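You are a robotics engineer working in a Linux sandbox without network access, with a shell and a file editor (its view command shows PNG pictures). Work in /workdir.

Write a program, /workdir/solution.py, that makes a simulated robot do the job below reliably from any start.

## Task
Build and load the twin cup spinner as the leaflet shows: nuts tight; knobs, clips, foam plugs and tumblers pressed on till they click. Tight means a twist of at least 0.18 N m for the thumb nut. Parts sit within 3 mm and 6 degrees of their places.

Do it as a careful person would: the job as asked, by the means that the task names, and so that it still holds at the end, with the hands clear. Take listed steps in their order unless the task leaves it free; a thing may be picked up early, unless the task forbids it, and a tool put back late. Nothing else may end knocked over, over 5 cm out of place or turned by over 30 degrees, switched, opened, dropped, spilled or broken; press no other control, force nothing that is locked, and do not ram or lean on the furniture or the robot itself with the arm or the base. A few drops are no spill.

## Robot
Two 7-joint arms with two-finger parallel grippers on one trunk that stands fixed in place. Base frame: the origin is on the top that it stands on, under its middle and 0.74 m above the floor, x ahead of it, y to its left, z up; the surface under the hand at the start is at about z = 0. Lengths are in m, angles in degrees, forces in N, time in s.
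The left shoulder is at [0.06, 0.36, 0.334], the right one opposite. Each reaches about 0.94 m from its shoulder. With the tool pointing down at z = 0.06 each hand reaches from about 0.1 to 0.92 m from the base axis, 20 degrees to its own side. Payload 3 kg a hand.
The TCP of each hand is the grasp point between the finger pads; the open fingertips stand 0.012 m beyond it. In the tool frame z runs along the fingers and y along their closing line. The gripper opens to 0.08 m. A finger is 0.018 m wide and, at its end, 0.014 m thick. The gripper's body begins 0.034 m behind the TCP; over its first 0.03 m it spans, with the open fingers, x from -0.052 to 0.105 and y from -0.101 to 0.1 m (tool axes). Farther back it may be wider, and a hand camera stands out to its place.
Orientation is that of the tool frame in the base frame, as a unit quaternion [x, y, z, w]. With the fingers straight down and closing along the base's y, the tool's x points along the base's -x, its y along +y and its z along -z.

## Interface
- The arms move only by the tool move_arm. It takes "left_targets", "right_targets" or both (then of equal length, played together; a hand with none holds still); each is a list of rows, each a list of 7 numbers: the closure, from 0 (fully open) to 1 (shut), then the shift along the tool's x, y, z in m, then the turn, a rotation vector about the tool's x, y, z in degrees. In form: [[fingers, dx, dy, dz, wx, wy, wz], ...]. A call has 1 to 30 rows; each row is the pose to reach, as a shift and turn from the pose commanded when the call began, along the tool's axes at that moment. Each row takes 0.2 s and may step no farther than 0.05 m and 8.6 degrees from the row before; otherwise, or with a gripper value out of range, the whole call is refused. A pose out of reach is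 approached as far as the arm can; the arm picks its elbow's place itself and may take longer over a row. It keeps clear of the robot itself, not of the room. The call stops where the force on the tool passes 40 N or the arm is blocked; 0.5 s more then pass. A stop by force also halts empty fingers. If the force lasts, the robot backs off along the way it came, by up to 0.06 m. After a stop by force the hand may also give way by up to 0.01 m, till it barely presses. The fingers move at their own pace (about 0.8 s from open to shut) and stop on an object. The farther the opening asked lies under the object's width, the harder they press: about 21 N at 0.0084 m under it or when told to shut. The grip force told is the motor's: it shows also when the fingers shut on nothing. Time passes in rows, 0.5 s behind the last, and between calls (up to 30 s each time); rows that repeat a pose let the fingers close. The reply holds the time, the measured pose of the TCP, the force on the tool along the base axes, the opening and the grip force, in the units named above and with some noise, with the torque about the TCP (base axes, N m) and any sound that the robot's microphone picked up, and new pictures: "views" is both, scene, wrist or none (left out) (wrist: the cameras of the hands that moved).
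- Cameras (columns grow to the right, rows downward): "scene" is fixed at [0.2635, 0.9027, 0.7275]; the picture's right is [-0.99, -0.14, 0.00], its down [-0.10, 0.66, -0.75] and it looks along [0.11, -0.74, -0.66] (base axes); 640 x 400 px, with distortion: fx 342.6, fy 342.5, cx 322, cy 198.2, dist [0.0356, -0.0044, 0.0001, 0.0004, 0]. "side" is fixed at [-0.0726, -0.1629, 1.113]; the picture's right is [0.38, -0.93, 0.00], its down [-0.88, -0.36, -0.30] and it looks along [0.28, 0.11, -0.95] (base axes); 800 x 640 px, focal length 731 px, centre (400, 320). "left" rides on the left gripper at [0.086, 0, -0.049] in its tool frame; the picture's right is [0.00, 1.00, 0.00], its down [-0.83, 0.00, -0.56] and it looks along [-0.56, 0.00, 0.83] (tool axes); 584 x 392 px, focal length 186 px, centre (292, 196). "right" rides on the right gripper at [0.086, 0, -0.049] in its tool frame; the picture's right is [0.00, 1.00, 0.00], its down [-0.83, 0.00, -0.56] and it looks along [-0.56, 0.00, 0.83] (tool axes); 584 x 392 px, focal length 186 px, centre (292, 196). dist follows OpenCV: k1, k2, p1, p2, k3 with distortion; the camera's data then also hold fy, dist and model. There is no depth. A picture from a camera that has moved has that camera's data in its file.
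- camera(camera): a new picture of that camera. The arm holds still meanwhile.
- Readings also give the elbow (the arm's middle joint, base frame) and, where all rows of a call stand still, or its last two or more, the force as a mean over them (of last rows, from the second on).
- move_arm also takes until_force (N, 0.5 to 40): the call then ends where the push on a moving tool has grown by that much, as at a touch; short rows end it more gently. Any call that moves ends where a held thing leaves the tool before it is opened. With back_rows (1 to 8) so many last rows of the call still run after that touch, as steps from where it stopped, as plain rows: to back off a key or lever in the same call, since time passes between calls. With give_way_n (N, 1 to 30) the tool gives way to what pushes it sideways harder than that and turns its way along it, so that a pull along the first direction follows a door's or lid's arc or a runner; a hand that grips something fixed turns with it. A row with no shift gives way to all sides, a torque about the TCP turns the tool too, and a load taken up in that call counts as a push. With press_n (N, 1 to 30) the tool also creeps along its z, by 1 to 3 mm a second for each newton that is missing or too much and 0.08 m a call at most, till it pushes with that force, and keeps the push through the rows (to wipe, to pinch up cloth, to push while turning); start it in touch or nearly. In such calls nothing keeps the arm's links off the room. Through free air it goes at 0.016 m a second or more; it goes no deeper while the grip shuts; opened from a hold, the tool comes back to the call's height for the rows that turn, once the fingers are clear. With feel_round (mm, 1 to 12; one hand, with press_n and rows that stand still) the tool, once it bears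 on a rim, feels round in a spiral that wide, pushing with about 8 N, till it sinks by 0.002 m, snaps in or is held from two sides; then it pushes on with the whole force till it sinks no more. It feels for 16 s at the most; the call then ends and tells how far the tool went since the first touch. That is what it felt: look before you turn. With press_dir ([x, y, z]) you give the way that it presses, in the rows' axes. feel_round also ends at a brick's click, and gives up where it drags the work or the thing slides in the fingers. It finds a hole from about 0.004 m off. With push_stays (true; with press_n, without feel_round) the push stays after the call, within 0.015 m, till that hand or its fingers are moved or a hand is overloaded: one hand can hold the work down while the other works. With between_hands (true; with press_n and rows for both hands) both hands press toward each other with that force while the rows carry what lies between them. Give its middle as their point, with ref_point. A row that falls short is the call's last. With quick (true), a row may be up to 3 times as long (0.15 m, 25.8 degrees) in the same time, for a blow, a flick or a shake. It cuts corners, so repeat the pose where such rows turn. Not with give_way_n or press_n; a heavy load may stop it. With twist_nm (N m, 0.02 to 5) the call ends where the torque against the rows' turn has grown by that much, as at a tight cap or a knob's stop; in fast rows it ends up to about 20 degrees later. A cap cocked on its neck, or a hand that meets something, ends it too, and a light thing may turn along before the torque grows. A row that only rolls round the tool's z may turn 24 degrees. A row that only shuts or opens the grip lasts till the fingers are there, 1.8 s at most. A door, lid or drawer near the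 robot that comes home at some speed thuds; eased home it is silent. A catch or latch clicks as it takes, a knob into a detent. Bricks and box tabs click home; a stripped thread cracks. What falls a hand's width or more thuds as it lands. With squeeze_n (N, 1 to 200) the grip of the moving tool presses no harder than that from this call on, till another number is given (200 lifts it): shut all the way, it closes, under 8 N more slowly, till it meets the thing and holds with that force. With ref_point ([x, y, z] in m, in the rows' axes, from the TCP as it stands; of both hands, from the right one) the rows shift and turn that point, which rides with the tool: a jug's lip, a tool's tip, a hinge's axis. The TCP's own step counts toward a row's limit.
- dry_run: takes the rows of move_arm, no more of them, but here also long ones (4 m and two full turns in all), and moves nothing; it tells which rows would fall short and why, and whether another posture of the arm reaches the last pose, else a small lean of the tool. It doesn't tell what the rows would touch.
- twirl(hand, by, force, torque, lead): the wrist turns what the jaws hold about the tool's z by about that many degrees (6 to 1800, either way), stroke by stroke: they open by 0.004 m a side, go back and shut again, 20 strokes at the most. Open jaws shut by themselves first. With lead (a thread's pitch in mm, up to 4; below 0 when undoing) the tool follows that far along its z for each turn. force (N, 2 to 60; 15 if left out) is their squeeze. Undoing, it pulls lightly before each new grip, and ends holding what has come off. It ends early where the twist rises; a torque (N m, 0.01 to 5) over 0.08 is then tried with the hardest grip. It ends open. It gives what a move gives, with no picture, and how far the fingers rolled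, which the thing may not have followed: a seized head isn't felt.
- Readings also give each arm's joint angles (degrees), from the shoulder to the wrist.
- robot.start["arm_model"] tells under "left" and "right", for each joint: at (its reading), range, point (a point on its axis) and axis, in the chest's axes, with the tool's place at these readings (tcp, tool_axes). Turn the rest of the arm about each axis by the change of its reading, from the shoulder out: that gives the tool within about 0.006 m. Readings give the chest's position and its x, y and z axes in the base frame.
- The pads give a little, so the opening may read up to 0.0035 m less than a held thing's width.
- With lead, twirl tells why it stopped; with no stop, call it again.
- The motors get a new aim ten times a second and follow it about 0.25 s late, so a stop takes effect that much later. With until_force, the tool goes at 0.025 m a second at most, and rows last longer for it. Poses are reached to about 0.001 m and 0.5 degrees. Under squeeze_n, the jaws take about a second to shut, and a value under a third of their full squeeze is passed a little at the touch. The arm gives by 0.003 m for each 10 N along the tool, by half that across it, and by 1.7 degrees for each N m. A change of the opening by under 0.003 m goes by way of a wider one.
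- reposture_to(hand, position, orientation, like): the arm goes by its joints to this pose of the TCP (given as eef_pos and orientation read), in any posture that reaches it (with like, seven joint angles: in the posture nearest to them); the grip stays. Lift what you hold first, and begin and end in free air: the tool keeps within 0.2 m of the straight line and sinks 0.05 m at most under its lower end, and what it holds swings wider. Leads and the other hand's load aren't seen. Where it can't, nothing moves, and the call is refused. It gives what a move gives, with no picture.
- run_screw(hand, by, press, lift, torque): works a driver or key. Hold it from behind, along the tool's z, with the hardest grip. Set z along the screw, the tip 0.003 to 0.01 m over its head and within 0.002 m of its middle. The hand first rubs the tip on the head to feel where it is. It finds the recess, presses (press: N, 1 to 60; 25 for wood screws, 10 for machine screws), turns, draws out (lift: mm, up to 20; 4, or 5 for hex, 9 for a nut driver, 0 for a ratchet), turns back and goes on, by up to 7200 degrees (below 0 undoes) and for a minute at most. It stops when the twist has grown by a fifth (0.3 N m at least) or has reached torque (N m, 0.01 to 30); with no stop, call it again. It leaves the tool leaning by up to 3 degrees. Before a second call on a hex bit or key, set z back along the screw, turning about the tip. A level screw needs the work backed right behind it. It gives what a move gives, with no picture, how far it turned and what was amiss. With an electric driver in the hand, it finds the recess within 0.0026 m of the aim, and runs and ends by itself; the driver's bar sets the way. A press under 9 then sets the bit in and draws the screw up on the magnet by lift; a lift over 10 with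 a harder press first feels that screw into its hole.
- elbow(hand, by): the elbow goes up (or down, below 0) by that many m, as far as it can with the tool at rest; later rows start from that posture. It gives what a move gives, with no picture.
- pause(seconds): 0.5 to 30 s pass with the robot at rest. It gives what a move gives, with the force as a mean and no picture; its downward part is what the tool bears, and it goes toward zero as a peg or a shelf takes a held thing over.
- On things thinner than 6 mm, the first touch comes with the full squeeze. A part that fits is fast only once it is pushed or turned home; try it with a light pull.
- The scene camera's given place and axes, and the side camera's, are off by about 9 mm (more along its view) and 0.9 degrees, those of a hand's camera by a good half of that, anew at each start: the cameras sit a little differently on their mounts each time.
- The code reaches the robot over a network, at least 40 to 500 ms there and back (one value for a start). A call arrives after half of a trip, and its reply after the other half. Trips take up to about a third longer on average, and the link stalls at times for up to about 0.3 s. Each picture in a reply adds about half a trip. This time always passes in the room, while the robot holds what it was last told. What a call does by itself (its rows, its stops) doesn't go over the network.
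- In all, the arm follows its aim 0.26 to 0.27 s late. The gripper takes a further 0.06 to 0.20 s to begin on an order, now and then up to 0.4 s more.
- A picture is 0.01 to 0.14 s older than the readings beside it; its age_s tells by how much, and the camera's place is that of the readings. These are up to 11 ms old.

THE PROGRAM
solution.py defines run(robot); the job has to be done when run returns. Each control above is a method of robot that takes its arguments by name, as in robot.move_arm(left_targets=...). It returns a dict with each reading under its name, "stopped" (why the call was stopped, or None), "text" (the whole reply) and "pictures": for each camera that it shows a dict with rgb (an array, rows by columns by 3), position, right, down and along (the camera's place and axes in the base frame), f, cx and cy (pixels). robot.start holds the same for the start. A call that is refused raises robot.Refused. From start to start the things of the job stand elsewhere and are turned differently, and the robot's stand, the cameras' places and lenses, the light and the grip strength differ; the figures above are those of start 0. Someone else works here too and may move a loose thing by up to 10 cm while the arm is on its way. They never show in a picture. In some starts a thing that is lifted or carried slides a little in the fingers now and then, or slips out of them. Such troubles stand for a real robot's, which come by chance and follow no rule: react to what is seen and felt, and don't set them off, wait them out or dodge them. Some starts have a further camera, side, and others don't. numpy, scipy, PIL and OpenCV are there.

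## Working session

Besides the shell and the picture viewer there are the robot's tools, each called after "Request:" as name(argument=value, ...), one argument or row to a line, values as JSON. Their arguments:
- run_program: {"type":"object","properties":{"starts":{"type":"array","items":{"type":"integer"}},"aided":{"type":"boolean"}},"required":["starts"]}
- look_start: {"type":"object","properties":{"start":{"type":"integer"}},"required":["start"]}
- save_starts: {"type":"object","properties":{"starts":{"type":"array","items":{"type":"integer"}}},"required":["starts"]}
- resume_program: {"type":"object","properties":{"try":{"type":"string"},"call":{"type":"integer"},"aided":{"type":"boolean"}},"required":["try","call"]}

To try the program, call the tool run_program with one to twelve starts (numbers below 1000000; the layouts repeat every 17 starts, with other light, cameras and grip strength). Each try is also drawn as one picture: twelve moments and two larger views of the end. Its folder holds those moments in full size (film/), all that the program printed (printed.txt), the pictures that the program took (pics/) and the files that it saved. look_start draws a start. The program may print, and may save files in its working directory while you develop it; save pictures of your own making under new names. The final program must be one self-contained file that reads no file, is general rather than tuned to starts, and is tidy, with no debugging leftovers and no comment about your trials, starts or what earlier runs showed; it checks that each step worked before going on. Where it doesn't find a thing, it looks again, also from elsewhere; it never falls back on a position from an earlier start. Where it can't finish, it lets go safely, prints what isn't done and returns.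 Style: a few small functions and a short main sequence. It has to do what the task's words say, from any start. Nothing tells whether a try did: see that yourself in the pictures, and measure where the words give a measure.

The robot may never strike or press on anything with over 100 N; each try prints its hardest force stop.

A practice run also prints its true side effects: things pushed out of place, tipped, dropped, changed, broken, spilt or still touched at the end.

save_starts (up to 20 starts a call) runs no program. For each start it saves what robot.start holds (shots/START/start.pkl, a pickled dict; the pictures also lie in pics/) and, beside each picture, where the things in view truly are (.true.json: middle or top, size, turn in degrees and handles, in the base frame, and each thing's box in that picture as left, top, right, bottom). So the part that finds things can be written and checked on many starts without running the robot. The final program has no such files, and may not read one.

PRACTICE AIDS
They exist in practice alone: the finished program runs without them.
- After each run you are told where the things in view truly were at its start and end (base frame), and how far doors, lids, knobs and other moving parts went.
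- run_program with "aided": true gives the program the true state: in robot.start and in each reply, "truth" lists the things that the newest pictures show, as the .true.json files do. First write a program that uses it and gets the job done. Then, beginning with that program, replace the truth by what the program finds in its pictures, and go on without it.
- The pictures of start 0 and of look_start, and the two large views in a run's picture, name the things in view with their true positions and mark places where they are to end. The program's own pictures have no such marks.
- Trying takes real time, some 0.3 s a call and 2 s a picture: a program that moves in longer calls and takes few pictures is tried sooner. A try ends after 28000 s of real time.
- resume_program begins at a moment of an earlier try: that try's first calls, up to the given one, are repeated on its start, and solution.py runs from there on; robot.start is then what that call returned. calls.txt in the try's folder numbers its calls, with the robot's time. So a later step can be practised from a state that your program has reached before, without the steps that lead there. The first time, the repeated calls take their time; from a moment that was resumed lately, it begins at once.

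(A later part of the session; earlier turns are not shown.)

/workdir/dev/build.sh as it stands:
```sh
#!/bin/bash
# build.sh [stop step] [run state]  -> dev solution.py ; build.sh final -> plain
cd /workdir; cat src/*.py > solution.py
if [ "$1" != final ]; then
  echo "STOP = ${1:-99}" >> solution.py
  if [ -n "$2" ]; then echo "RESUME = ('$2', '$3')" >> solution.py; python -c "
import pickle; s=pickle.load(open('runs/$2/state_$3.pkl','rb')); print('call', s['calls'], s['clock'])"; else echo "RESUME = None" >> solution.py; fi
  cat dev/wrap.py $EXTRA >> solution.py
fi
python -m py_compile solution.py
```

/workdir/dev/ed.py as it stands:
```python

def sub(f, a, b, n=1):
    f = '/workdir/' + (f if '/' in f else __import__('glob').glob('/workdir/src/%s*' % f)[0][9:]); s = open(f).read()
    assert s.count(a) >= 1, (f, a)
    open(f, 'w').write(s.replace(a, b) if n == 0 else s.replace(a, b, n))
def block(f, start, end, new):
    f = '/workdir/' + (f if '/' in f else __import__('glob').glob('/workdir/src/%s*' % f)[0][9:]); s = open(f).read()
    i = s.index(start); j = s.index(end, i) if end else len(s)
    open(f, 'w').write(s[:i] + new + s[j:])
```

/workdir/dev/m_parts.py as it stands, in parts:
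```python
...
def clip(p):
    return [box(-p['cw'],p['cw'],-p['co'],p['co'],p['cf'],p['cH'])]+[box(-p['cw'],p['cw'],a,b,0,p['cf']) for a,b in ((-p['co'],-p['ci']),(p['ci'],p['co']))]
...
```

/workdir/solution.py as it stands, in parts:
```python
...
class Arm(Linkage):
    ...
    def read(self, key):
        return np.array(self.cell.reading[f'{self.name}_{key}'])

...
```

```bash
cd /workdir; cat src/70_survey.py src/90_main.py
```

```text
# ---------------------------------------------------------------- looking round

def around():
    """Stations from which to look at a point from all sides, others each time."""
    stations = np.array([(0, 0, 270, 0, 0), (-110, 50, 250, -20, 0), (70, -100, 250, 0, -20), (70, 110, 250, 0, 20),
                         (-80, -110, 270, 0, 0), (150, 0, 290, 30, 0), (0, 200, 300, 0, 30), (0, -200, 300, 0, -30),
                         (-170, 0, 300, -30, 0)])
    turn = spin(Z, RANDOM.uniform(0, 360))[:2, :2]
    return np.c_[stations[:, :2] @ turn, stations[:, 2], stations[:, 3:] @ turn]


def look(arm):
    return Picture(arm, arm.cell.robot.camera(camera=arm.name)['pictures'][arm.name])


def view(arms, eye, target):
    """A picture of a target from this eye, by whichever of the arms gets there best; None if none does."""
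    sight = unit(target - eye)
    camera = axes_pose(eye, unit(np.cross(sight, Y + 0.01)), sight)
    tools = np.array([camera @ pose(turn=roll * Z) @ inv(pose(CAMERA[:3, 3], -22 * Y)) for roll in range(0, 360, 20)])
    options = [(arm, *arm.best_posture(tools)) for arm in arms if not arm.load]
    for arm, _, posture, tool in sorted(options, key=lambda o: o[1] + distance_in_joints(o[0].other.posture, o[0].other.home)):
        if posture is not None:
            try:
                arm.go(posture, tool)
                return look(arm)
            except Trouble as trouble:
                print('Looking from elsewhere:', trouble)
    return None


def views(arms, centre, stations, count):
    """So many pictures from stations round a centre, each given by the eye's offset and the target's."""
    pictures = (view(arms, centre + station[:3], centre + (*station[3:], 0)) for station in np.array(stations, float))
    found = list(itertools.islice(filter(None, pictures), count))
    if not found:
        raise Trouble('no camera gets there')
    return found


def unseen(x, y, top):
    """A space to keep out of, as long as it is not known what stands there."""
    return Thing('unseen', Shape(Solid(x, y, (0, top))), pose())


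def wall(point, outward):
    return Thing('wall', WALL, axes_pose(point, outward, Z))


def edge_response(pictures, lines, along):
    """How plainly each line (a row of points on the bench) shows as an edge."""
    total, count, points = 0, 20, lines.reshape(-1, 3)
    for picture in pictures:
        seen = picture.shows(points) & (norm(points - picture.camera[:3, 3], axis=1) < 850)
        pixels = picture.project(points)
        response = -(picture.sample(picture.grain, pixels) * facing(unit(picture.project(points + along) - pixels))).real
        total, count = (a + b.reshape(len(lines), -1).sum(1) for a, b in ((total, response * seen), (count, seen)))
    return total / count


def find_walls(cell, pictures):
    """Takes a wall to stand behind the bench's far edge and beside its right one, where these show."""
    middle = cell.plate.pose[:3, 3] * (1, 1, 0)
    for name, outward, along, span, offsets in (('back', X, Y, (220, 700), np.r_[-600:-230:15, 230:600:15]),
                                                ('side', -Y, X, (430, 800), np.r_[-300:330:15])):
        distances = np.arange(*span, 2.0)
        response = edge_response(pictures, middle + distances[:, None, None] * outward + offsets[:, None] * along, along)
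        so_far = max((cell.room[name].pose[:3, 3] - middle) @ outward, span[0])
        cell.room[name] = wall(middle + outward * (distances[response.argmax()] if response.max() > 0.15 else so_far), outward)


def find_plate(cell):
    """Looks the bench over from high up and returns the pictures once they show the plate."""
    pictures = []
    for x, y in ((330, 0), (330, 300), (480, -150)):
        for arm, side in zip(cell.arms, (100, -330)):
            pictures += filter(None, [view([arm], np.array([x, y + side, 420.0]), np.array([x + 20, y + side, 0.0]))])
        found = search(PLATE, Overhead(pictures, (0, -900), (800, 700), 6), [], least=0.2) if pictures else []
        if found:
            cell.plate.pose = found[0].pose
            return pictures
    raise Trouble('the plate was not found')


def calibrate(cell, pictures):
    """Finds the cameras' mounts and the plate's pose together, and settles which end of the plate is which."""
    trials = []
    for start in (cell.plate.pose, cell.plate.pose @ pose(turn=180 * Z)):
        cell.plate.pose = start
        for arm in cell.arms:
            arm.mount = CAMERA
        found = fit(cell.plate, pictures, (8, 8, 0, 0, 0, 4), reaches=(10, 7, 5, 3, 2, 1.5, 1.5), calibrate=cell.arms)
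        trials.append((found, cell.plate.pose, [arm.mount for arm in cell.arms]))
    found, cell.plate.pose, mounts = max(trials, key=lambda trial: trial[0])
    for arm, mount in zip(cell.arms, mounts):
        arm.mount = mount
    if found < 0.3:
        raise Trouble('the plate does not match its model')


def find_leaflet(cell, pictures):
    middle, rests = cell.plate.pose[:2, 3], [pose(turn=yaw * Z) @ LEAN for yaw in (-4, 0, 4)]
    found = search(LEAFLET, Overhead(pictures, middle + (0, -300), middle + (400, 300), 5), [cell.plate], 1, rests, 0)
    if not found:
        raise Trouble('the leaflet was not found')
    cell.room['leaflet'] = Thing('leaflet', LEAFLET_STAND, found[0].pose)


def find_parts(cell, overheads):
    """Looks in views from above for the parts that are astray, standing as they come."""
    for name in SEARCH_ORDER:
        kind, wanted = KINDS[name], [part for part in cell.parts if part.astray and part.name == name]
        known, found, span = cell.standing(), [], 0 if kind.folds == ROUND else 360 // kind.folds
        for overhead in overheads if wanted else ():
            found += search(kind.shape, overhead, known + found, len(wanted), kind.rests[:1], span, 0.6 * kind.likeness)
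            if sum(match.score > 0.8 * kind.likeness for match in found) >= len(wanted):
                overheads = sorted(overheads, key=lambda other: other is not overhead)
                break
        for part, match in zip(wanted, sorted(found, key=lambda match: -match.score)):
            part.pose, part.astray = match.pose, False


def scan_sides(cell, shift=0):
    """Views from above of the bench on either side of the plate."""
    overheads = []
    for side in (1, -1):
        centre = np.array([360 + shift, cell.plate.pose[1, 3] + 370 * side, 0])
        stations = np.array([(0, -170, 265, 0, -40), (-20, -20, 335, 0, 0), (-130, 30, 290, -140, 0),
                             (90, 50, 280, 60, 0), (190, -30, 290, 190, 0), (-90, 60, 280, -70, 0)]) * (1, side, 1, 1, side)
        pictures = views(cell.arms, centre, stations, 5)
        overheads.append(Overhead(pictures, (40, centre[1] - 290), (740, centre[1] + 290), less=cell.loose()))
    return overheads


def survey(cell):
    """Finds the plate, the walls, the leaflet and all the parts."""
    cell.room = {'unseen': unseen((100, 2000), 2000, 135), 'leaflet': unseen((400, 2000), 2000, 280),
                 'back': wall(672 * X, X), 'side': wall(min(-522, cell.arms[1].pose[1, 3] - 125) * Y, -Y)}
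    cell.choose_homes()
    pictures = find_plate(cell)
    x, y = cell.plate.pose[:2, 3]
    find_walls(cell, pictures)
    pictures += views(cell.arms, np.array([x, y, 0]), [(0, dy, 380, 0, -450) for dy in (-60, 40, -160, 140)], 1)
    find_walls(cell, pictures)
    cell.room['leaflet'] = unseen((x + 200, 2000), (y - 300, y + 300), 270)
    stations = np.array([(-30, 60, 260, 0, 0), (50, -100, 240, 0, 0), (-80, 200, 240, 0, 50), (0, 280, 260, 0, 60),
                         (-60, -40, 300, 0, 0), (40, 140, 300, 0, 0)])
    close = [picture for arm, side in zip(cell.arms, (1, -1))
             for picture in views([arm], np.array([x, y, 0]), stations * (1, side, 1, 1, side), 3)]
    calibrate(cell, close)
    find_leaflet(cell, close)
    cell.parts = [Part(name) for name, _ in leaflet_steps()]
    for shift in (0, -50):
        overheads = scan_sides(cell, shift)
        pictures += [picture for overhead in overheads for picture in overhead.pictures]
        find_walls(cell, pictures)
        find_parts(cell, overheads + [Overhead(close, (60, y - 200), (740, y + 200))])
        if not any(part.astray for part in cell.parts):
            break
    else:
        raise Trouble('not found: ' + ', '.join(part.name for part in cell.parts if part.astray))
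    first, second = (part.pose for part in cell.parts if 'arm' in part.name)
    cell.room['rack'] = Thing('rack', RACK, pose((second - first)[:3, 3] / 2 - first[2, 3] * Z) @ first)
    del cell.room['unseen']
    cell.choose_homes()


def guesses(part, overhead, known):
    """Poses that a stray part may be near, each with whether it would lie flat on the bench or the plate there."""
    kind, across = part.kind, unit(np.cross(part.pose[:3, np.argmax(part.shape.size)], Z + 0.01 * X))
    for rest, height in itertools.product(kind.rests[:2] if kind.ends_alike else kind.rests, (0, 7)):
        span = 0 if kind.folds == ROUND and abs(rest[2, 2]) > 0.9 else 360
        for place in overhead.places(kind.shape, raised(rest, height), span, 8):
            if not overlap(Thing(part.name, kind.shape, raised(place, 4)), known):
                yield place, True
    for drop, tilt in itertools.product(range(-8, 90, 8), (0, -12, 12, -24, 24)):
        below = raised(turn_about(part.centre, tilt * across) @ part.pose, -drop)
        if apply(below, kind.shape.skin)[:, 2].min() > -5:
            places = overhead.places(kind.shape, pose(-below[:3, 3] * (1, 1, 0)) @ below, 0, 4)
            for place in [below] * (not tilt) + [place for place in places if norm((place - below)[:2, 3]) < 90][:1]:
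                yield place, False


def plausible(cell, thing):
    """Whether a stray part could lie so: borne by something, and neither in a loose part nor where its twin is."""
    points = apply(thing.pose, thing.shape.skin)[None]
    lowest, twins = points[..., 2].min(), [other for other in cell.standing() if other.name == thing.name]
    return (min(lowest, clearance(points, cell.standing())[0]) < 3.5 and not overlap(thing, twins)
            and min(lowest, clearance(points, cell.loose())[0]) > -3.5)


def find_stray(cell, part, overhead):
    """The merit and the pose of the best match for a part that may lie in any way; plain poses are preferred."""
    known, matches = cell.standing(cell.room['rack']), [(0, None)]
    for place, flat in guesses(part, overhead, known):
        thing = Thing(part.name, part.shape, place)
        for play, handicap in ((ON_BENCH, 0), ((8, 8, 8, 0, 0, 8), 0.04), ((4, 4, 4, 8, 8, 4), 0.08))[not flat:]:
            fit(thing, overhead.pictures, play, known, (5, 3, 2))
            score = ((likeness(thing, overhead.pictures, known) or 0) - handicap) / part.kind.likeness
            if score > 0.55 and plausible(cell, thing):
                doubts = sum(part.shape.coincides(thing.pose, other) for other in part.refuted)
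                matches.append((score * 0.8 ** doubts, thing.pose))
            if score < 0.2:
                break
    return max(matches, key=lambda match: match[0])


def find_moved_plate(cell, overhead):
    """The merit and the pose of the best match for the plate, which is taken not to have turned end for end."""
    for match in search(PLATE, overhead, []):
        match.pose = match.pose @ pose(turn=180 * Z * (match.pose[:3, 0] @ cell.plate.pose[:3, 0] < 0))
        found = fit(match, overhead.pictures, hiders=cell.plate.riders)
        if found > 0.35:
            return found, match.pose
    return 0, None


def relocate(cell, thing, overheads):
    """Takes up the best match for a stray thing, if there is one."""
    _, place = max((find_moved_plate(cell, overhead) if thing is cell.plate else find_stray(cell, thing, overhead)
                    for overhead in overheads), key=lambda match: match[0])
    if place is not None:
        thing.pose, thing.astray, thing.maybe_reversed = place, False, thing.kind.ends_alike


def look_near(cell, centre, step):
    """A view from above round a point. The loose parts there are found anew, as they may have been bumped."""
    pictures = views(cell.arms, centre, around(), 4)
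    for part in [part for part in cell.loose() if norm((part.centre - centre)[:2]) < 170]:
        seen, hiders = Thing(part.name, part.shape, part.pose), cell.standing(part, cell.room['rack'])
        fit(seen, pictures, hiders=hiders)
        score = likeness(seen, pictures, hiders)
        if score is not None and score > 0.7 * part.kind.likeness:
            part.pose = seen.pose
        elif score is not None and score < 0.5 * part.kind.likeness:
            part.astray = True
            relocate(cell, part, [Overhead(pictures, part.centre[:2] - 170, part.centre[:2] + 170, less=cell.loose())])
    return Overhead(pictures, centre[:2] - 280, centre[:2] + 280, step, cell.loose())


def seek(cell, thing):
    """Finds a thing that has been moved or dropped: near where it last was, or else anywhere on the bench."""
    centre = thing.centre * (1, 1, 0)
    cell.room['unseen'] = unseen(centre[0] + np.array([-200, 200]), centre[1] + np.array([-200, 200]), 135)
    try:
        relocate(cell, thing, [look_near(cell, centre, 6 if thing is cell.plate else 3)])
        if thing.astray:
            relocate(cell, thing, scan_sides(cell))
    finally:
        del cell.room['unseen']
    if thing.astray:
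        raise Trouble(f'the {thing.name} is lost')


# ---------------------------------------------------------------- the job

def plan_pick(cell, loose, goal, entry):
    """Ways to take one of these parts and to bring it to its goal, or else a step nearer to that."""
    ready = [part for part in loose if not awry(cell, part, part.pose)]
    sites = [(Site(cell, part, holds, part.pose), Site(cell, part, holds, goal, entry))
             for part in ready or loose for holds in [usable_grasps(part, part.kind.grasps)]]
    if ready:
        direct = min((plan_move(cell, *pair) for pair in sites), key=lambda move: move[0])
        best = cheapest((move for pair in sites for move in relays(cell, *pair, direct)), 110)
        if direct[0] < np.inf and direct[0] <= best[0]:
            return *direct[1:], True
    else:
        part, holds = loose[0], usable_grasps(loose[0])
        best = cheapest(rightings(cell, part, holds, part.pose), 120)
        best = best if best[1] else cheapest(shiftings(cell, part, holds), 200)
    if best[0] == np.inf:
        best = cheapest((move for source, target in sites for move in clearings(
            cell, source.part.centre if target.best_way(cell.arms) else goal[:3, 3], source.part)), 150)
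    if best[0] == np.inf:
        raise Trouble(f'no hand can bring the {loose[0].name} to its place')
    return *best[1:], False


def plan_put(arm, goal=None, entry=None):
    """A way to bring the load, held as it is, to its goal, or else to a free spot."""
    cell, part = arm.cell, arm.load
    holds = [Grasp(inv(arm.hold), arm.held_gap + 1, 0)]
    places = ((place, SET_DOWN) for places in free_places(cell, part, arm.pose[:3, 3]) for place in places)
    for place, way_in in itertools.chain([(goal, entry)] if goal is not None else [], places):
        way = Site(cell, part, holds, place, way_in).best_way([arm])
        if way:
            return way, place is goal
    raise Trouble(f'there is nowhere to put the {part.name}')


def recover(cell):
    """Gets the hands back to free air, and notes a load that is gone."""
    for arm in cell.arms:
        if arm.load and arm.still(3) and abs(arm.gap - arm.held_gap) > 4:
            arm.load.pose, arm.load.astray, arm.load = arm.pose @ arm.hold, True, None
        if not arm.load and arm.gap > 2 and arm.read('grasp_force') > 5:
            arm.jaws(arm.gap + 8)
        back_out(arm)


def persist(cell, action, *arguments):
    """Does something, and tries again after a mishap."""
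    for attempt in range(TRIES):
        try:
            recover(cell)
            for thing in 2 * [cell.plate, *cell.parts]:
                if thing.astray:
                    seek(cell, thing)
            return action(cell, *arguments)
        except Trouble as trouble:
            if attempt == TRIES - 1:
                raise
            print('Trying again:', trouble)
            for arm in cell.arms:
                arm.failures, arm.misses = arm.failures + arm.attempts[-1:], arm.misses + 1
        finally:
            for arm in cell.arms:
                arm.attempts = []


def shortfall(part, goal, entry):
    """How far a part has still to go if it lies on its way into a place; None if it lies otherwise."""
    short = (part.centre - apply(goal, part.shape.centre)[0]) @ unit(entry)
    in_line = any((misfit(part, pose(short * unit(entry)) @ goal @ turn, part.pose) < (4, 11)).all()
                  for turn in part.kind.turns)
    return short if in_line and -4 < short < norm(entry) else None


def fetch(cell, loose, goal, entry):
    """Takes one of these parts, first any that lies on the plate; returns the way on and whether it leads to the goal."""
    loose = [part for part in loose if PLATE.distance(apply(inv(cell.plate.pose), part.centre * (1, 1, 0))) < 5] or loose
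    first, way, final = plan_pick(cell, loose, goal, entry)
    take(cell, first)
    return way, final


def install(cell, name, place):
    """Brings a part of a kind to a place on the plate, if need be by way of the bench, and returns it."""
    for _ in range(TRIES):
        for part in cell.plate.riders:
            if part.name == name and norm((part.place - place)[:3, 3]) < 10:
                return confirm(cell, part)
        goal, entry = cell.plate.pose @ place, cell.plate.pose[:3, :3] @ KINDS[name].entry
        loose = [part for part in cell.parts if part.name == name and part.place is None]
        holder = next((arm for arm in cell.arms if arm.load), None)
        begun = [(part, shortfall(part, goal, entry)) for part in loose if not holder]
        part, short = next((pair for pair in begun if pair[1] is not None), (None, None))
        if part and short < 2.5:
            enter(cell, part, place)
        elif part and (way := Site(cell, part, usable_grasps(part), goal, entry).best_way(cell.arms)):
            push_on(cell, way, short)
        else:
            aim = goal if holder and holder.misses < 2 and holder.load.name == name else None
            way, final = plan_put(holder, aim, entry) if holder else fetch(cell, loose, goal, entry)
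            (mount if final else set_down)(cell, way)
    raise Trouble(f'the {name} cannot be turned the right way')


def free_corners(cell):
    """Takes away the small parts that the motors, once they stand, would shut in."""
    motors = {k: Thing('motor', MOTOR, cell.plate.pose @ place) for k, (_, place) in enumerate(leaflet_steps()[:2])}
    for part in cell.parts:
        if part.name != 'motor' and clearance(part.centre[None, None], motors.values(), 60)[0] < FAR:
            room, cell.room = cell.room, {**cell.room, **motors}
            way, cell.room = Site(cell, part, usable_grasps(part), part.pose).best_way(cell.arms), room
            if not way or way.cost > 90:
                carry(cell, *cheapest(removals(cell, part, motors[0].centre), 150))


def withdraw(cell):
    """Sets down what a hand still holds, and takes both hands clear."""
    for arm in cell.arms:
        if arm.load:
            set_down(cell, plan_put(arm)[0])
    for arm in cell.arms:
        arm.park()


def run(robot):
    cell, steps = Cell(robot), leaflet_steps()
    try:
        survey(cell)
        persist(cell, make_room, cell.plate.pose)
        persist(cell, free_corners)
        while steps:
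            part = persist(cell, install, *steps[0])
            if part.name == 'nut':
                persist(cell, tighten, part)
            del steps[0]
        print('The spinner is built and loaded.')
    except Trouble as trouble:
        print(f'Stopped: {trouble}. Not done:', ', '.join(name for name, _ in steps))
    try:
        recover(cell)
        withdraw(cell)
    except Trouble as trouble:
        print('The hands are not clear:', trouble)
```

```bash
cd /workdir; cat src/80_skills.py
```

```text
# ---------------------------------------------------------------- handling the parts

def misfit(part, first, second):
    """How far (mm) and by what angle two poses of a part differ; a round part's own turn doesn't count."""
    step = inv(first) @ second
    turn = np.degrees(np.arccos(min(step[2, 2], 1))) if part.kind.folds == ROUND else norm(turn_of(step))
    return np.array([norm(apply(step, part.shape.centre) - part.shape.centre), turn])


def others(cell, *but):
    return [part for part in cell.parts if part not in but and not part.astray]


def refit(thing, picture, hiders, play, caution=1):
    """Fits a thing anew and returns how well, and the fit. A small change is taken up by half, a large one if plain."""
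    before, trials = thing.pose, []
    for reaches, handicap in (((3, 2, 1.5), 0), ((9, 6, 4, 2.5, 1.5), 0.04 * caution)):
        trials.append((fit(thing, [picture], play, hiders, reaches) - handicap, thing.pose))
        thing.pose = before
    found, seen = max(trials, key=lambda trial: trial[0])
    if found > 0.25:
        after = raised(seen, (before - seen)[2, 3])
        thing.pose = blend(before, after, 0.5 if (misfit(thing, before, after) < 2 * caution).all() else 1)
    return found, Thing(thing.name, thing.shape, seen)


def spot(cell, part, picture):
    """Fits a loose part anew, and marks it as astray if it doesn't show."""
    before, hiders = part.pose, others(cell, part)
    score = likeness(refit(part, picture, hiders, (8, 8, 0.7, 0, 0, 8))[1], [picture], hiders)
    if score is not None and score < 0.4 * part.kind.likeness:
        part.miss(before)
        raise Trouble(f'the {part.name} is not where it was')


def locate_plate(cell, picture):
    """Fits the plate anew, and marks it as astray if it doesn't show."""
    before = cell.plate.pose
    if 0 < refit(cell.plate, picture, others(cell), (4, 4, 0.7, 0, 0, 2), 3)[0] < 0.33:
        cell.plate.pose, cell.plate.astray = before, True
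        raise Trouble('the plate is not where it was')


def imprint(picture, load):
    """The edges of a load that show plainly: their points in the tool's frame, and what to multiply the grain by."""
    seen = Thing(load.name, load.shape, load.pose)
    fit(seen, [picture], (1, 1, 1, 0, 0, 1), reaches=(4, 2))
    points, pixels, normals = picture.outline(seen.shape, seen.pose)
    pixels += picture.edge_offsets(pixels, normals, 2.5)[0][:, None] * normals
    local = apply(inv(picture.camera), points)
    local[:, :2] = (pixels - picture.middle) / picture.focal * local[:, 2:]
    plain = np.flatnonzero((picture.sample(picture.grain, pixels) * facing(normals)).real > 0.4)
    plain = plain[::len(plain) // 120 + 1]
    return apply(picture.arm.mount, local[plain]), facing(normals[plain])


def find_slide(picture, points, facings):
    """The slide in the fingers that best explains the picture; none unless one is plainly better than none."""
    def match(slides):
        pixels = picture.project(apply(picture.tool @ slides, points))
        return (picture.sample(picture.grain, pixels) * facings).real.sum(-1) / (len(points) + 5)

    shifts = np.array([pose((x, 0, z)) for x in np.arange(-24, 24.1, 0.8) for z in np.arange(-4, 30, 0.8)])
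    best, doubts = (match(np.eye(4)) + 0.15, np.eye(4)), shifts[:, :3, 3] @ picture.tool[:3, :3].T * (0.02, 0.02, 0.005)
    for pitch in np.arange(-18, 18.1, 0.75) if best[0] < 0.75 else ():
        scores = match(shifts @ pose(turn=pitch * Y)) - norm(doubts, axis=1) - 0.012 * abs(pitch)
        best = max(best, (scores.max(), shifts[scores.argmax()] @ pose(turn=pitch * Y)), key=lambda entry: entry[0])
    return best[1]


def check_hold(arm, picture):
    """Follows the load if it has slid in the fingers; if far, it has to be put down and taken anew."""
    if abs(arm.gap - arm.held_gap) > 4:
        raise Trouble(f'the {arm.load.name} has left the fingers')
    points, facings = arm.imprint
    slide = find_slide(picture, points, facings)
    arm.hold, arm.imprint = slide @ arm.hold, (apply(slide, points), facings)
    arm.load.pose = picture.tool @ arm.hold
    if norm(slide[:3, 3]) > 4 or norm(turn_of(slide)) > 4:
        arm.misses += 1
        raise Trouble(f'the {arm.load.name} has slid in the fingers')


def approach(way):
    """Brings the hand to the start of a way, opened as far as needed if it is empty."""
    way.arm.attempts.append(way.path[3])
    if not way.arm.load:
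        way.arm.jaws(way.gap)
    way.arm.go(way.posture, way.path[0])


def descend(arm, tool):
    """Goes on gently toward the work, noting the way back."""
    arm.trail.append(arm.pose)
    if not arm.slide(tool, until_force=4):
        raise Touch(f'the {arm.name} hand met something')


def back_out(arm):
    while arm.trail:
        arm.slide(arm.trail.pop())


def settle(arm, tool, direction):
    """Hops to and fro along a direction till the tool stands squarely on the line through this pose."""
    for _ in range(10):
        error = (tool - arm.pose)[:3, 3]
        along = error @ direction
        if norm(error - along * direction) < 0.5 and norm(turn_of(inv(arm.pose) @ tool)) < 0.5:
            return
        arm.checked(arm.play([pose((np.copysign(1.5, along) - along) * direction) @ tool]))


def push(arm, direction, force, seat, **options):
    """Presses along a direction till the tool sinks no more or is past its seat; tells whether a click was heard."""
    clicked = False
    for _ in range(12):
        before = arm.pose
        rows = int(np.clip((seat - before)[:3, 3] @ direction / (0.4 * force), 0, 22)) + 6
        reply = arm.still(rows, press_n=force, press_dir=(direction @ before[:3, :3]).tolist(), **options)
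        clicked |= bool(re.search('heard:.*(snap|click)', reply['text']))
        if reply['stopped'] or (arm.pose - before)[:3, 3] @ direction < 0.7 or (arm.pose - seat)[:3, 3] @ direction > 3:
            break
    return clicked


def close_on(way):
    """Shuts the fingers on a part, which they square up, and notes how they hold it."""
    arm, part = way.arm, way.part
    arm.checked(arm.jaws(0))
    if abs(arm.gap + 1 - way.grasp.width) > 3.5:
        arm.jaws(way.gap)
        part.miss(part.pose)
        raise Trouble(f'the fingers missed the {part.name}')
    slid = inv(arm.pose) @ part.pose @ way.grasp.tool
    arm.hold = pose(slid[:3, 3] * (1, 0, 1), turn_of(slid) * Y) @ inv(way.grasp.tool)
    arm.load, arm.held_gap, arm.misses = part, arm.gap, 0
    picture = look(arm)
    part.pose = picture.tool @ arm.hold
    arm.imprint = imprint(picture, part)


def grip(cell, way):
    """Gets hold of a loose part, steering by what the hand's camera shows."""
    arm, part = way.arm, way.part
    part.pose = way.place
    approach(way)
    for height in (22, 0):
        spot(cell, part, look(arm))
        if (misfit(part, way.place, part.pose) > (6, 8)).any():
            raise Trouble(f'the {part.name} stands elsewhere')
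        try:
            descend(arm, raised(part.pose @ way.grasp.tool, height))
        except Touch:
            part.astray = True
            raise
    close_on(way)
    del arm.trail[1:]


def take(cell, way):
    grip(cell, way)
    back_out(way.arm)


def bring(cell, way, place=None):
    """Carries the load to where it meets its place on the plate, or else on the bench; returns the tool's seat."""
    arm = way.arm
    approach(way)
    for height in (22, 0, None):
        picture = look(arm)
        check_hold(arm, picture)
        if place is not None:
            locate_plate(cell, picture)
        seat = (way.path[-1] @ inv(way.grasp.tool) if place is None else cell.plate.pose @ place) @ inv(arm.hold)
        if norm((seat - way.path[-1])[:3, 3]) > 8 or norm(turn_of(inv(seat) @ way.path[-1])) > 6:
            raise Trouble(f'the way for the {way.part.name} has changed')
        if height is not None:
            descend(arm, raised(pose(way.entry) @ seat, height))
    return seat


def release(arm, gap):
    arm.checked(arm.jaws(gap))
    arm.load.pose, arm.load = arm.pose @ arm.hold, None


def set_down(cell, way):
    """Lowers the load till the bench bears it, even if that is a little sooner than expected, and lets go."""
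    arm = way.arm
    try:
        seat = bring(cell, way)
    except Touch:
        seat = way.path[-1]
        if (arm.pose - seat)[2, 3] > 35:
            raise
    push(arm, -Z, 3, raised(seat, -5))
    release(arm, way.gap)
    way.part.pose = pose((arm.pose - way.path[-1])[:3, 3] * (1, 1, 0)) @ way.place
    back_out(arm)


def carry(cell, cost, first, second):
    """Takes a part and sets it down, if a way for that was found."""
    if cost < np.inf:
        take(cell, first)
        set_down(cell, second)


def wriggle(arm, direction, force, seat):
    """Rolls a square shank that bears on its socket to and fro under a push, at several heights, till it slips in."""
    def left():
        return (seat - arm.pose)[:3, 3] @ direction

    face = left()
    for rise, roll in itertools.product((0, 1.4, -1.4), (3, -3)):
        if left() < max(face - 6, 10):
            return
        start = raised(pose(-(face + 4) * direction) @ seat, rise)
        arm.slide(start)
        settle(arm, start, direction)
        push(arm, direction, force, seat)
        for _ in range(4):
            if left() > face - 6:
                tool = turn_about(arm.pose[:3, 3], roll * direction) @ arm.pose
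                arm.play([tool] * 5, press_n=force, press_dir=(direction @ arm.pose[:3, :3]).tolist())


def press_home(arm, kind, direction, seat):
    """Presses the load in, lightly at first and feeling round if it bears on a rim; tells whether it got to its depth."""
    clicked, keyed = push(arm, direction, 4, seat), isinstance(kind, ArmKind)
    if keyed:
        wriggle(arm, direction, 5, seat)
    for force, feels in ((kind.force, False), (kind.force, True), (2 * kind.force, False))[:1 if keyed else 3]:
        if (seat - arm.pose)[:3, 3] @ direction > -3:
            clicked |= push(arm, direction, force, seat, **({'feel_round': 4} if feels else {}))
        if abs((seat - arm.pose)[:3, 3] @ direction) < (4.5 if clicked or keyed else 1.8) and clicked >= kind.clicks:
            return True
    return False


def enter(cell, part, place):
    """Notes that a part sits in a place on the plate."""
    part.place, part.pose = place, cell.plate.pose @ place
    cell.plate.riders.append(part)


def fasten(cell, way, place):
    """Presses the load into its place on the plate and lets go once it sits there."""
    arm, part = way.arm, way.part
    if not press_home(arm, part.kind, -unit(way.entry), cell.plate.pose @ place @ inv(arm.hold)):
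        arm.hold = arm.hold @ turn_about(part.shape.centre, 180 * Y * part.maybe_reversed)
        raise Trouble(f'the {part.name} did not go home')
    release(arm, way.gap)
    enter(cell, part, place)
    back_out(arm)


def mount(cell, way):
    """Brings the load to its place on the plate and fastens it."""
    place = inv(cell.plate.pose) @ way.place
    settle(way.arm, pose(way.entry) @ bring(cell, way, place), -unit(way.entry))
    way.arm.trail.append(way.arm.pose)
    fasten(cell, way, place)


def push_on(cell, way, short):
    """Grips a part that is short of its place by so much, and fastens it."""
    place = inv(cell.plate.pose) @ way.place
    approach(way)
    locate_plate(cell, look(way.arm))
    for shift in (way.entry, short * unit(way.entry)):
        way.part.pose = pose(shift) @ cell.plate.pose @ place
        descend(way.arm, way.part.pose @ way.grasp.tool)
    close_on(way)
    fasten(cell, way, place)


def seated(cell, part, picture):
    """Whether a picture shows a part in its place on the plate."""
    locate_plate(cell, picture)
    seen, hiders = Thing(part.name, part.shape, part.pose), others(cell, part)
    fit(seen, [picture], (2, 2, 2, 2, 2, 2), hiders, (4, 3, 2))
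    plain = (likeness(seen, [picture], hiders) or 0) > 0.5 * part.kind.likeness
    return plain and (misfit(part, part.pose, seen.pose) < (3, 5)).all()


def confirm(cell, part):
    """Returns a fitted part once it is seen in its place, if need be from elsewhere."""
    if seated(cell, part, look(min(cell.arms, key=lambda arm: norm(arm.pose[:3, 3] - part.centre)))):
        return part
    if any(seated(cell, part, picture) for picture in views(cell.arms, part.centre * (1, 1, 0), around(), 3)):
        return part
    cell.plate.riders.remove(part)
    part.place, part.astray = None, True
    raise Trouble(f'the {part.name} is not in its place')


def wind(start, sweep, step):
    """Tool poses that turn clockwise about the upright through the TCP."""
    return between(start, turn_about(start[:3, 3], -sweep * Z) @ start, 25, step)


def regrip(arm, start, gap):
    """Opens, swings back to the start of a stroke and shuts on the nut."""
    if arm.gap < gap - 2:
        arm.jaws(gap)
    back = between(arm.pose, start, 25, 8.3)
    arm.checked(arm.play(back + [start], [arm.closure] * len(back) + [0.8]))
    if not 22 < arm.gap < 28:
        raise Trouble('the fingers missed the nut')


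def stroke(arm, start, sweep, gap):
    """Turns the nut on and lets go; tells whether it began to bind."""
    turns = wind(start, sweep, 8.3)
    reply = arm.play(turns + turns[-1:], [arm.closure] * len(turns) + [1 - gap / OPEN], start, twist_nm=0.7 * TIGHT)
    if 'torque grew' in (reply['stopped'] or ''):
        return True
    arm.checked(reply)
    return False


def cinch(arm, start, sweep):
    """Turns the nut on in small steps; tells whether the wrist felt the twist asked for."""
    turns = [start] + wind(start, min(sweep, 40), 4.5)
    return any(arm.checked(arm.play([after], start=before)) and arm.read('torque')[2] > TIGHT
               for before, after in zip(turns, turns[1:]))


def tighten(cell, nut):
    """Runs a nut down its stud, stroke by stroke, till it is tight; now and then the arm takes up its posture anew."""
    way, sweep = plan_strokes(cell, nut, pose(-NUT_TRAVEL * Z) @ nut.pose)
    if not way:
        carry(cell, *cheapest(clearings(cell, nut.centre), 150))
        raise Trouble('no hand had room to turn the nut')
    arm, grip, binds = way.arm, inv(cell.plate.pose) @ way.place @ way.grasp.tool, False
    for count in range(int(600 * NUT_TRAVEL / sweep)):
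        if count % 12 == 0:
            arm.jaws(way.gap)
            back_out(arm)
            approach(way)
            locate_plate(cell, look(arm))
            start = cell.plate.pose @ grip
            descend(arm, start)
        regrip(arm, start, way.gap)
        if binds and cinch(arm, start, sweep):
            nut.place, nut.pose = pose(-NUT_TRAVEL * Z) @ nut.place, way.place
            return
        binds = not binds and stroke(arm, start, sweep, way.gap)
    raise Trouble('the nut does not get tight')


def hand_space():
    """Points in the plate's frame that hand and wrist take up in the usual grasps, grasp by grasp and lane by lane."""
    points = np.vstack([hand_points(40)[::9], cylinder(58, (-250, -130)).skin(45)])
    usual = [(-170, 30, -36, yaw) for yaw in (25, -10, -45)] + [(-15, 62, 15, 0), (100, 26, 15, 0)]
    usual += [(x, 50, 45, 0) for x in (-15, 40)] + [(x, 68, 55, 0) for x in (140, 200, 260)]
    tools = [pose((x, 60 * side, z), side * yaw * Z) @ pose(turn=tilt * Y) @ axes_pose(0 * Z, -np.sign(tilt) * X, -Z)
             for x, z, tilt, yaw in usual for side in (-1, 1)]
    return apply(np.array(tools), points)


HAND_SPACE = hand_space()


def crowding(cell, origin, place):
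    """How much room the hands and the plate itself would lack with the plate at a place, and a cost for the way."""
    fixed = [thing for thing in cell.obstacles(cell.plate, *cell.parts) if thing.name != 'bench']
    staying = [part for part in cell.parts if part.name not in ('motor', 'bridge', 'nut')]
    points, rim = apply(place, HAND_SPACE), clearance(apply(place, RIM)[None], cell.standing(cell.plate))
    lacks = np.maximum(np.r_[25 - clearance(points, fixed), 8 - clearance(points[:6], staying), 30 * (6 - rim)], 0)
    return lacks @ lacks / 20 + (misfit(cell.plate, origin, place) ** 2) @ (0.012, 0.3)


def dragged(plate, stud, shift):
    """Where the plate ends if a stud is drawn along so."""
    return plate.pose @ pose(shift) @ turn_about(stud, np.degrees(np.cross(stud, shift) / (RUB ** 2 + stud @ stud)))


def drags(cell, lack):
    """For each stud, the drag that lessens a lack most, if that is worth while: its cost, its way and its goal."""
    shifts = np.array(list(itertools.product(range(-36, 37, 6), range(-72, 73, 6), [0.0])))
    for stud in STUDS:
        goals = [dragged(cell.plate, stud, shift) for shift in shifts]
        lacks = np.array([lack(goal) for goal in goals])
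        for k in np.argsort(lacks)[:min((lacks < lack(cell.plate.pose) - 12).sum(), 60):12]:
            holds = [grasp for yaw in (0, 45, 90, -45) for rise, pitches in ((22, (-15, 0, 15)), (25, (-30, 30)))
                     for grasp in grasps([stud + rise * Z], 6, spin(Z, yaw) @ unit(shifts[k]), pitches, cost=abs(yaw) / 3)]
            cost, way, _ = plan_move(cell, *(Site(cell, cell.plate, holds, place) for place in (cell.plate.pose, goals[k])))
            if way:
                yield lacks[k] + 0.1 * cost, way, goals[k]
                break


def drag_plate(cell, way, goal):
    """Takes a little of the plate's weight by a stud, draws it over the bench and finds it anew."""
    arm = way.arm
    approach(way)
    locate_plate(cell, look(arm))
    descend(arm, cell.plate.pose @ way.grasp.tool)
    arm.checked(arm.jaws(0))
    before, end = arm.pose, goal @ way.grasp.tool
    for _ in range(2 if arm.gap > 3 else 0):
        here = arm.pose
        arm.play([here] * 4 + between(here, raised(end, (here - end)[2, 3]), 8, 5),
                 press_n=10, press_dir=(Z @ here[:3, :3]).tolist())
    arm.jaws(way.gap)
    shift = pose((arm.pose - before)[:3, 3] * (1, 1, 0))
    cell.plate.pose, cell.plate.astray, arm.trail = shift @ cell.plate.pose, True, [shift @ arm.trail[0]]
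    back_out(arm)
    seek(cell, cell.plate)


def make_room(cell, origin):
    """Slides the bare plate a little, held by a stud, if it lies too near a base or the leaflet."""
    def lack(place):
        return crowding(cell, origin, place) + misfit(cell.plate, place, target) @ (4, 32)

    target = min((origin @ pose((dx, dy, 0), yaw * Z) for dx, dy, yaw in itertools.product(
        range(-45, 46, 15), range(-72, 73, 12), range(-12, 13, 3))), key=lambda place: crowding(cell, origin, place))
    for _ in range(10):
        needed = crowding(cell, origin, cell.plate.pose) > 1.1 * crowding(cell, origin, target) + 10
        best = min(drags(cell, lack) if needed else (), key=lambda drag: drag[0], default=None)
        if not best:
            return
        drag_plate(cell, *best[1:])
```

```bash
cd /workdir; python - <<'E'
exec(open('dev/ed.py').read())
sub('80', "np.arccos(min(step[2, 2], 1))", "np.arccos(step[2, 2].clip(-1, 1))")
E
dev/build.sh; tail -5 solution.py; cat dev/wrap.py | head -120; cat dev/sum.py
```

```text
    try: final_run(proxy)
    except KeyboardInterrupt: pass
    except Exception: log(traceback.format_exc()); builtins.print(traceback.format_exc()[-500:])
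    pickle.dump(LOOKS, open('looks.pkl', 'wb'))
    builtins.print('step', S['step'], 'cpu %.0f' % time.process_time(), 'MB %d' % (resource.getrusage(0).ru_maxrss / 1e3), '|', ' | '.join(S['troubles'])[-400:])


# ================= development wrapper =================
import pickle, time, traceback, builtins, glob, resource
np.set_printoptions(precision=1, suppress=True, linewidth=200, legacy='1.25')
G = globals(); LOG = open('log.txt', 'w'); LOOKS = []; S = dict(calls=0, cell=None, step=0, troubles=[], truth=None)
def log(*a): builtins.print('%d %.0f' % (S['calls'], S['cell'].reading['clock'] if S['cell'] else 0), *a, file=LOG, flush=True)
def print(*a):
    log('PRINT', *a); S['troubles'].append('%d@%d ' % (S['step'], S['calls']) + ' '.join(map(str, a))[:150].replace('Trying again: the ', ''))
class Proxy:
    def __init__(s, r): s.r = r; s.start = r.start; s.Refused = r.Refused
    def __getattr__(s, n):
        def f(**k):
            out = getattr(s.r, n)(**k); S['calls'] += 1; S['truth'] = out.get('truth') or S['truth']
            h = re.findall('heard:.*', out.get('text', ''))
            if h or out.get('stopped'): log('  ~', n, *h, str(out.get('stopped'))[:110])
            if S.get('verbose') and n == 'move_arm' and 'press_n' in k:
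                hand = 'left' if 'left_targets' in k else 'right'; rows = k[hand + '_targets']
                R = S['cell'].plate.pose; log('    >', len(rows), 'turn %.0f' % norm(rows[-1][4:]), 'at', apply(inv(R), 1000 * np.array(out[hand + '_eef_pos']))[0], 'F', np.array(out[hand + '_force']) @ R[:3, :3], 'T', (100 * np.array(out[hand + '_torque']) @ R[:3, :3]).round())
            return out
        return f
def wrap(name, before=None, after=None):
    f = G[name]
    def g(*a, **k):
        c = before(*a, **k) if before else None
        try: out = f(*a, **k)
        except Trouble:
            if after and name in ('spot', 'locate_plate'): after(c, None, *a, **k)
            raise
        if after: after(c, out, *a, **k)
        return out
    G[name] = g
def dd(a, b): return '[%.1f %.1f %.1f/%.1f]' % (*(b - a)[:3, 3], turn_of(b @ inv(a))[2])
def tl(T): return int(round(np.degrees(np.arccos(np.clip(-T[2, 2], -1, 1))))) * (1 if T[2, 0] > 0 else -1)
def true_err(p):
    n = dict(arm='collar', plate='base plate').get(p.name.split()[-1], p.name.split()[-1]); c = p.centre
    t = [1000 * np.array(t['centre']) - c for t in S['truth'] or [] if n in t['name']]
    return 'true[%.1f %.1f %.1f]' % tuple(min(t, key=norm)) if t and min(map(norm, t)) < 110 else ''
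def a_look(c, p, arm):
    cell = arm.cell; LOOKS.append(dict(call=S['calls'], arm=arm.name, tool=arm.pose, gap=arm.gap, mount=arm.mount, q=arm.posture, plate=cell.plate.pose, load=arm.load and arm.load.name, hold=arm.hold,
        parts=[(t.name, t.pose, t.place is not None, t.astray, t is arm.load) for t in cell.parts]))
wrap('look', None, a_look)
def a_spot(c, o, cell, part, pic, *a):
    s = likeness(S['seen'], [pic], others(cell, part)); log('  spot', part.name, dd(c, part.pose), 'like', s and round(s, 2), 'fit', dd(c, S['seen'].pose), true_err(part))
wrap('spot', lambda cell, part, *a: part.pose, a_spot)
wrap('locate_plate', lambda cell, *a: cell.plate.pose, lambda c, o, cell, *a: log('  plate', dd(c, cell.plate.pose), 'fit', dd(c, S['seen'].pose), 'found %.2f' % S['found'], true_err(cell.plate)))
def a_fit(c, o, thing, *a, **k): S['found'] = o; S['fit'] = (c, thing.pose)
wrap('refit', None, lambda c, o, *a: S.update(seen=o[1]))
wrap('fit', lambda thing, *a, **k: thing.pose, a_fit)
def a_hold(c, o, arm, pic):
    pts, fa = arm.imprint; m = lambda h: (pic.sample(pic.grain, pic.project(apply(pic.tool @ h @ inv(arm.hold), pts))) * fa).real.sum() / (len(pts) + 5)
    log('  hold %d %.2f gap %.1f' % (len(pts), m(arm.hold), arm.gap), true_err(arm.load))
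    if not np.allclose(c, arm.hold): M = arm.hold @ inv(c); print('slid', arm.load.name, M[:3, 3], turn_of(M)[1].round(1), 'was %.2f' % m(c))
wrap('check_hold', lambda arm, pic: arm.hold, a_hold)
wrap('likeness', None, lambda c, o, t, *a: S.update(like=(o, t.pose)))
wrap('seated', None, lambda c, o, cell, p, pic: log('  seated', o, p.name, dd(p.pose, S['like'][1]), misfit(p, p.pose, S['like'][1]), S['like'][0] and round(S['like'][0], 2), true_err(p)))
def a_push(c, o, arm, d, f, seat, **k):
    e = (seat - arm.pose)[:3, 3]; R = S['cell'].plate.pose[:3, :3]
    log('  push', f, k or '', 'left %.1f' % (e @ d), 'side', (e - d * (e @ d)) @ R, 'F', arm.read('force') @ R, 'T', (100 * arm.read('torque') @ R).round(), 'CLICK' if o else '')
wrap('push', None, a_push)
def wy(w): return '%s %s cost %d tilt %d gap %d width %d at %s' % (w.part.name, w.arm.name, w.cost, tl(w.path[0]), w.gap, w.grasp.width, w.grasp.tool[:3, 3])
wrap('take', lambda cell, w: log('take', wy(w)), lambda c, o, cell, w: log('  taken gap %.1f' % w.arm.gap, 'grip', w.arm.read('grasp_force'), 'F', w.arm.read('force'), 'slid', (w.arm.hold @ w.grasp.tool)[:3, 3]))
wrap('mount', lambda cell, w, *a: log('mount', wy(w)), lambda c, o, cell, w, *a: log('  mounted'))
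wrap('push_on', lambda cell, w, s: log('push_on', wy(w), 'short %.1f' % s))
wrap('find_stray', None, lambda c, o, cell, p, *a: log('  stray %.2f' % o[0], o[1] is not None and (apply(o[1], p.shape.centre)[0], turn_of(o[1]))))
wrap('wriggle', lambda *a: S.update(verbose=1), lambda *a: S.update(verbose=0))
wrap('set_down', lambda cell, w: log('set_down', wy(w), w.place[:3, 3]))
wrap('plan_strokes', None, lambda c, o, *a: log('strokes', o[0] and wy(o[0]), 'sweep', o[1]))
wrap('regrip', None, lambda c, o, arm, *a: LOG.write('[0.0 %.1f F%.0f]' % (arm.gap, norm(arm.read('force')))))
wrap('cinch', lambda *a: S['calls'], lambda c, o, arm, *a: log('  cinch', o, S['calls'] - c, arm.read('torque')[2].round(2).item(), 'F', arm.read('force'), arm.posture.round()))
wrap('seek', lambda cell, p: log('seek', p.name, p.centre), lambda c, o, cell, p: log('  found', p.centre, turn_of(p.pose), true_err(p)))
wrap('look_near', None, lambda c, o, cell, *a: log('  astray', [p.name for p in cell.parts if p.astray]))
wrap('find_walls', None, lambda c, o, cell, *a: log('walls', cell.room['back'].pose[0, 3].round(), cell.room['side'].pose[1, 3].round()))
wrap('find_plate', None, lambda c, o, cell: log('plate', cell.plate.pose[:2, 3], turn_of(cell.plate.pose), true_err(cell.plate)))
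wrap('calibrate', None, lambda c, o, cell, p: log('calibrated', len(p), cell.plate.pose[:3, 3], turn_of(cell.plate.pose), true_err(cell.plate), *[np.r_[(inv(CAMERA) @ a.mount)[:3, 3], turn_of(inv(CAMERA) @ a.mount)] for a in cell.arms]))
wrap('search', None, lambda c, o, shape, *a, **k: o and log('<%s %s>' % (next((n for n, v in KINDS.items() if v.shape is shape), ''), ' '.join('%.2f' % t.score for t in o))))
wrap('drag_plate', lambda cell, w, goal: log('drag', wy(w), dd(cell.plate.pose, goal)))
_slide = Arm.slide
def slide(arm, tool, *a, **k):
    q0, t0 = arm.posture, arm.pose
    try: return _slide(arm, tool, *a, **k)
    except Trouble as t:
        if 'short' in str(t):
            st = inv(arm.pose) @ tool; txt = arm.cell.robot.dry_run(**{arm.name + '_targets': [[arm.closure, *(st[:3, 3] / 1000), *turn_of(st)]]})['text']
            log('  SHORT by', (tool - arm.pose)[:3, 3], turn_of(st), 'of', (tool - t0)[:3, 3], 'q', q0.round(), arm.posture.round(), 'F', arm.read('force'), re.sub(r'.*?\(row', '', txt)[:110])
        raise
Arm.slide = slide
_reposture = Arm.reposture
def reposture(arm, posture, tool):
    q0 = arm.posture
    try: out = _reposture(arm, posture, tool)
    except Trouble as t:
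        log('  REPOSTURE stop', q0.round(), posture.round(), arm.posture.round(), arm.pose[:3, 3]); raise
    if out and abs(arm.posture - posture).max() > 10: log('  REPOSTURE off', q0.round(), posture.round(), arm.posture.round())
    return out
Arm.reposture = reposture
def state(cell):
    return dict(calls=S['calls'], step=S['step'], clock=cell.reading['clock'], start={k: v for k, v in S['start'].items() if k not in ('pictures', 'truth')}, plate=cell.plate.pose,
        room={k: (t.name, t.pose) for k, t in cell.room.items()}, parts=[(p.name, p.pose, p.place, p.astray) for p in cell.parts], arms=[(a.mount, a.home, a.closure, a.posture) for a in cell.arms])
def b_persist(cell, action, *a):
    if action.__name__ == 'install': S['step'] += 1
    pickle.dump(state(cell), open('state_%02d%s.pkl' % (S['step'], 't' if action.__name__ == 'tighten' else ''), 'wb')); pickle.dump(LOOKS, open('looks.pkl', 'wb'))
    log('== step', S['step'], action.__name__, a[0] if a and isinstance(a[0], str) else '', 'cpu %.0f' % time.process_time())
    if S['step'] > STOP: raise KeyboardInterrupt
wrap('persist', b_persist)
def restore(cell, st):
    cell.plate.pose = st['plate']; shapes = dict(wall=Shape(Solid((8, 2000), 2000, (0, 2000))), leaflet=LEAFLET_STAND, rack=RACK)
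    cell.room = {k: Thing(n, shapes[n], p) for k, (n, p) in st['room'].items()}; cell.parts = [Part(p[0]) for p in st['parts']]
    for p, (_, *v) in zip(cell.parts, st['parts']): p.pose, p.place, p.astray = v
    cell.plate.riders = [p for p in cell.parts if p.place is not None]
    for a, v in zip(cell.arms, st['arms']): a.mount, a.home, a.closure = v[:3]
import fcntl, ctypes, gc
def gated(f):
    def g(*a):
        for k in itertools.cycle(range(4)):
            lock = open('/tmp/slot%d' % k, 'w')
            try: fcntl.flock(lock, fcntl.LOCK_EX | fcntl.LOCK_NB); break
            except OSError: lock.close(); __import__('select').select([], [], [], 0.3)
        try: return f(*a)
        finally: gc.collect(); ctypes.CDLL('libc.so.6').malloc_trim(0); lock.close()
"""sum.py runs... : per step with trouble, a compact story"""
import sys,re,glob,os
for d in sys.argv[1:]:
    steps=[]; 
    for l in open(d+'/log.txt'):
        m=re.search(r'(\d+) (\d+) == step (\d+) (\w+) ?(.*?) ?cpu',l)
        if m: steps.append([m[3]+' '+(m[5] or m[4]),int(m[1]),[]]); continue
        if not steps: continue
        E=steps[-1][2]
        m=re.search(r'DROP (\w) .*\[(.*)\] on plate \[(.*)\]',l)
        if m: E.append('DROP%s(%s)'%(m[1],','.join('%.0f'%float(v) for v in m[3].split())))
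        m=re.search(r'PRINT (.*)',l)
        if m and 'fell' not in m[1][-6:]:
            t=m[1].replace('Trying again: ','')
            for k,v in (('no hand can','nohand'),('did not go home','nohome'),('met something','touch'),('is lost','lost'),('plate is not','PLATE?'),('not where it was','notthere'),('stands elsewhere','elsew'),('has slid','SLID'),('slid ','s'),('missed','missed'),('left the','SLIP'),('not in its place','notplace'),('has changed','waychg'),('no free way','noway'),('FAILED','FAIL'),('Stopped',''),('another posture','posture'),('fell short','short'),('built','DONE')):
                if k in t: t=('FAIL' if 'FAILED' in t else v); break
            E.append(t[:30])
        if 'set_down' in l: E.append('set')
    print(os.path.basename(d))
    for k,(n,c,E) in enumerate(steps):
        if any(e!='set' for e in E):
            out=[]
            for e in E:
                if out and out[-1][0]==e: out[-1][1]+=1
                else: out.append([e,1])
            print('  ',n,'@%d:'%c,' '.join(e+('x%d'%k if k>1 else '') for e,k in out)[:int(os.environ.get('W',150))])
```

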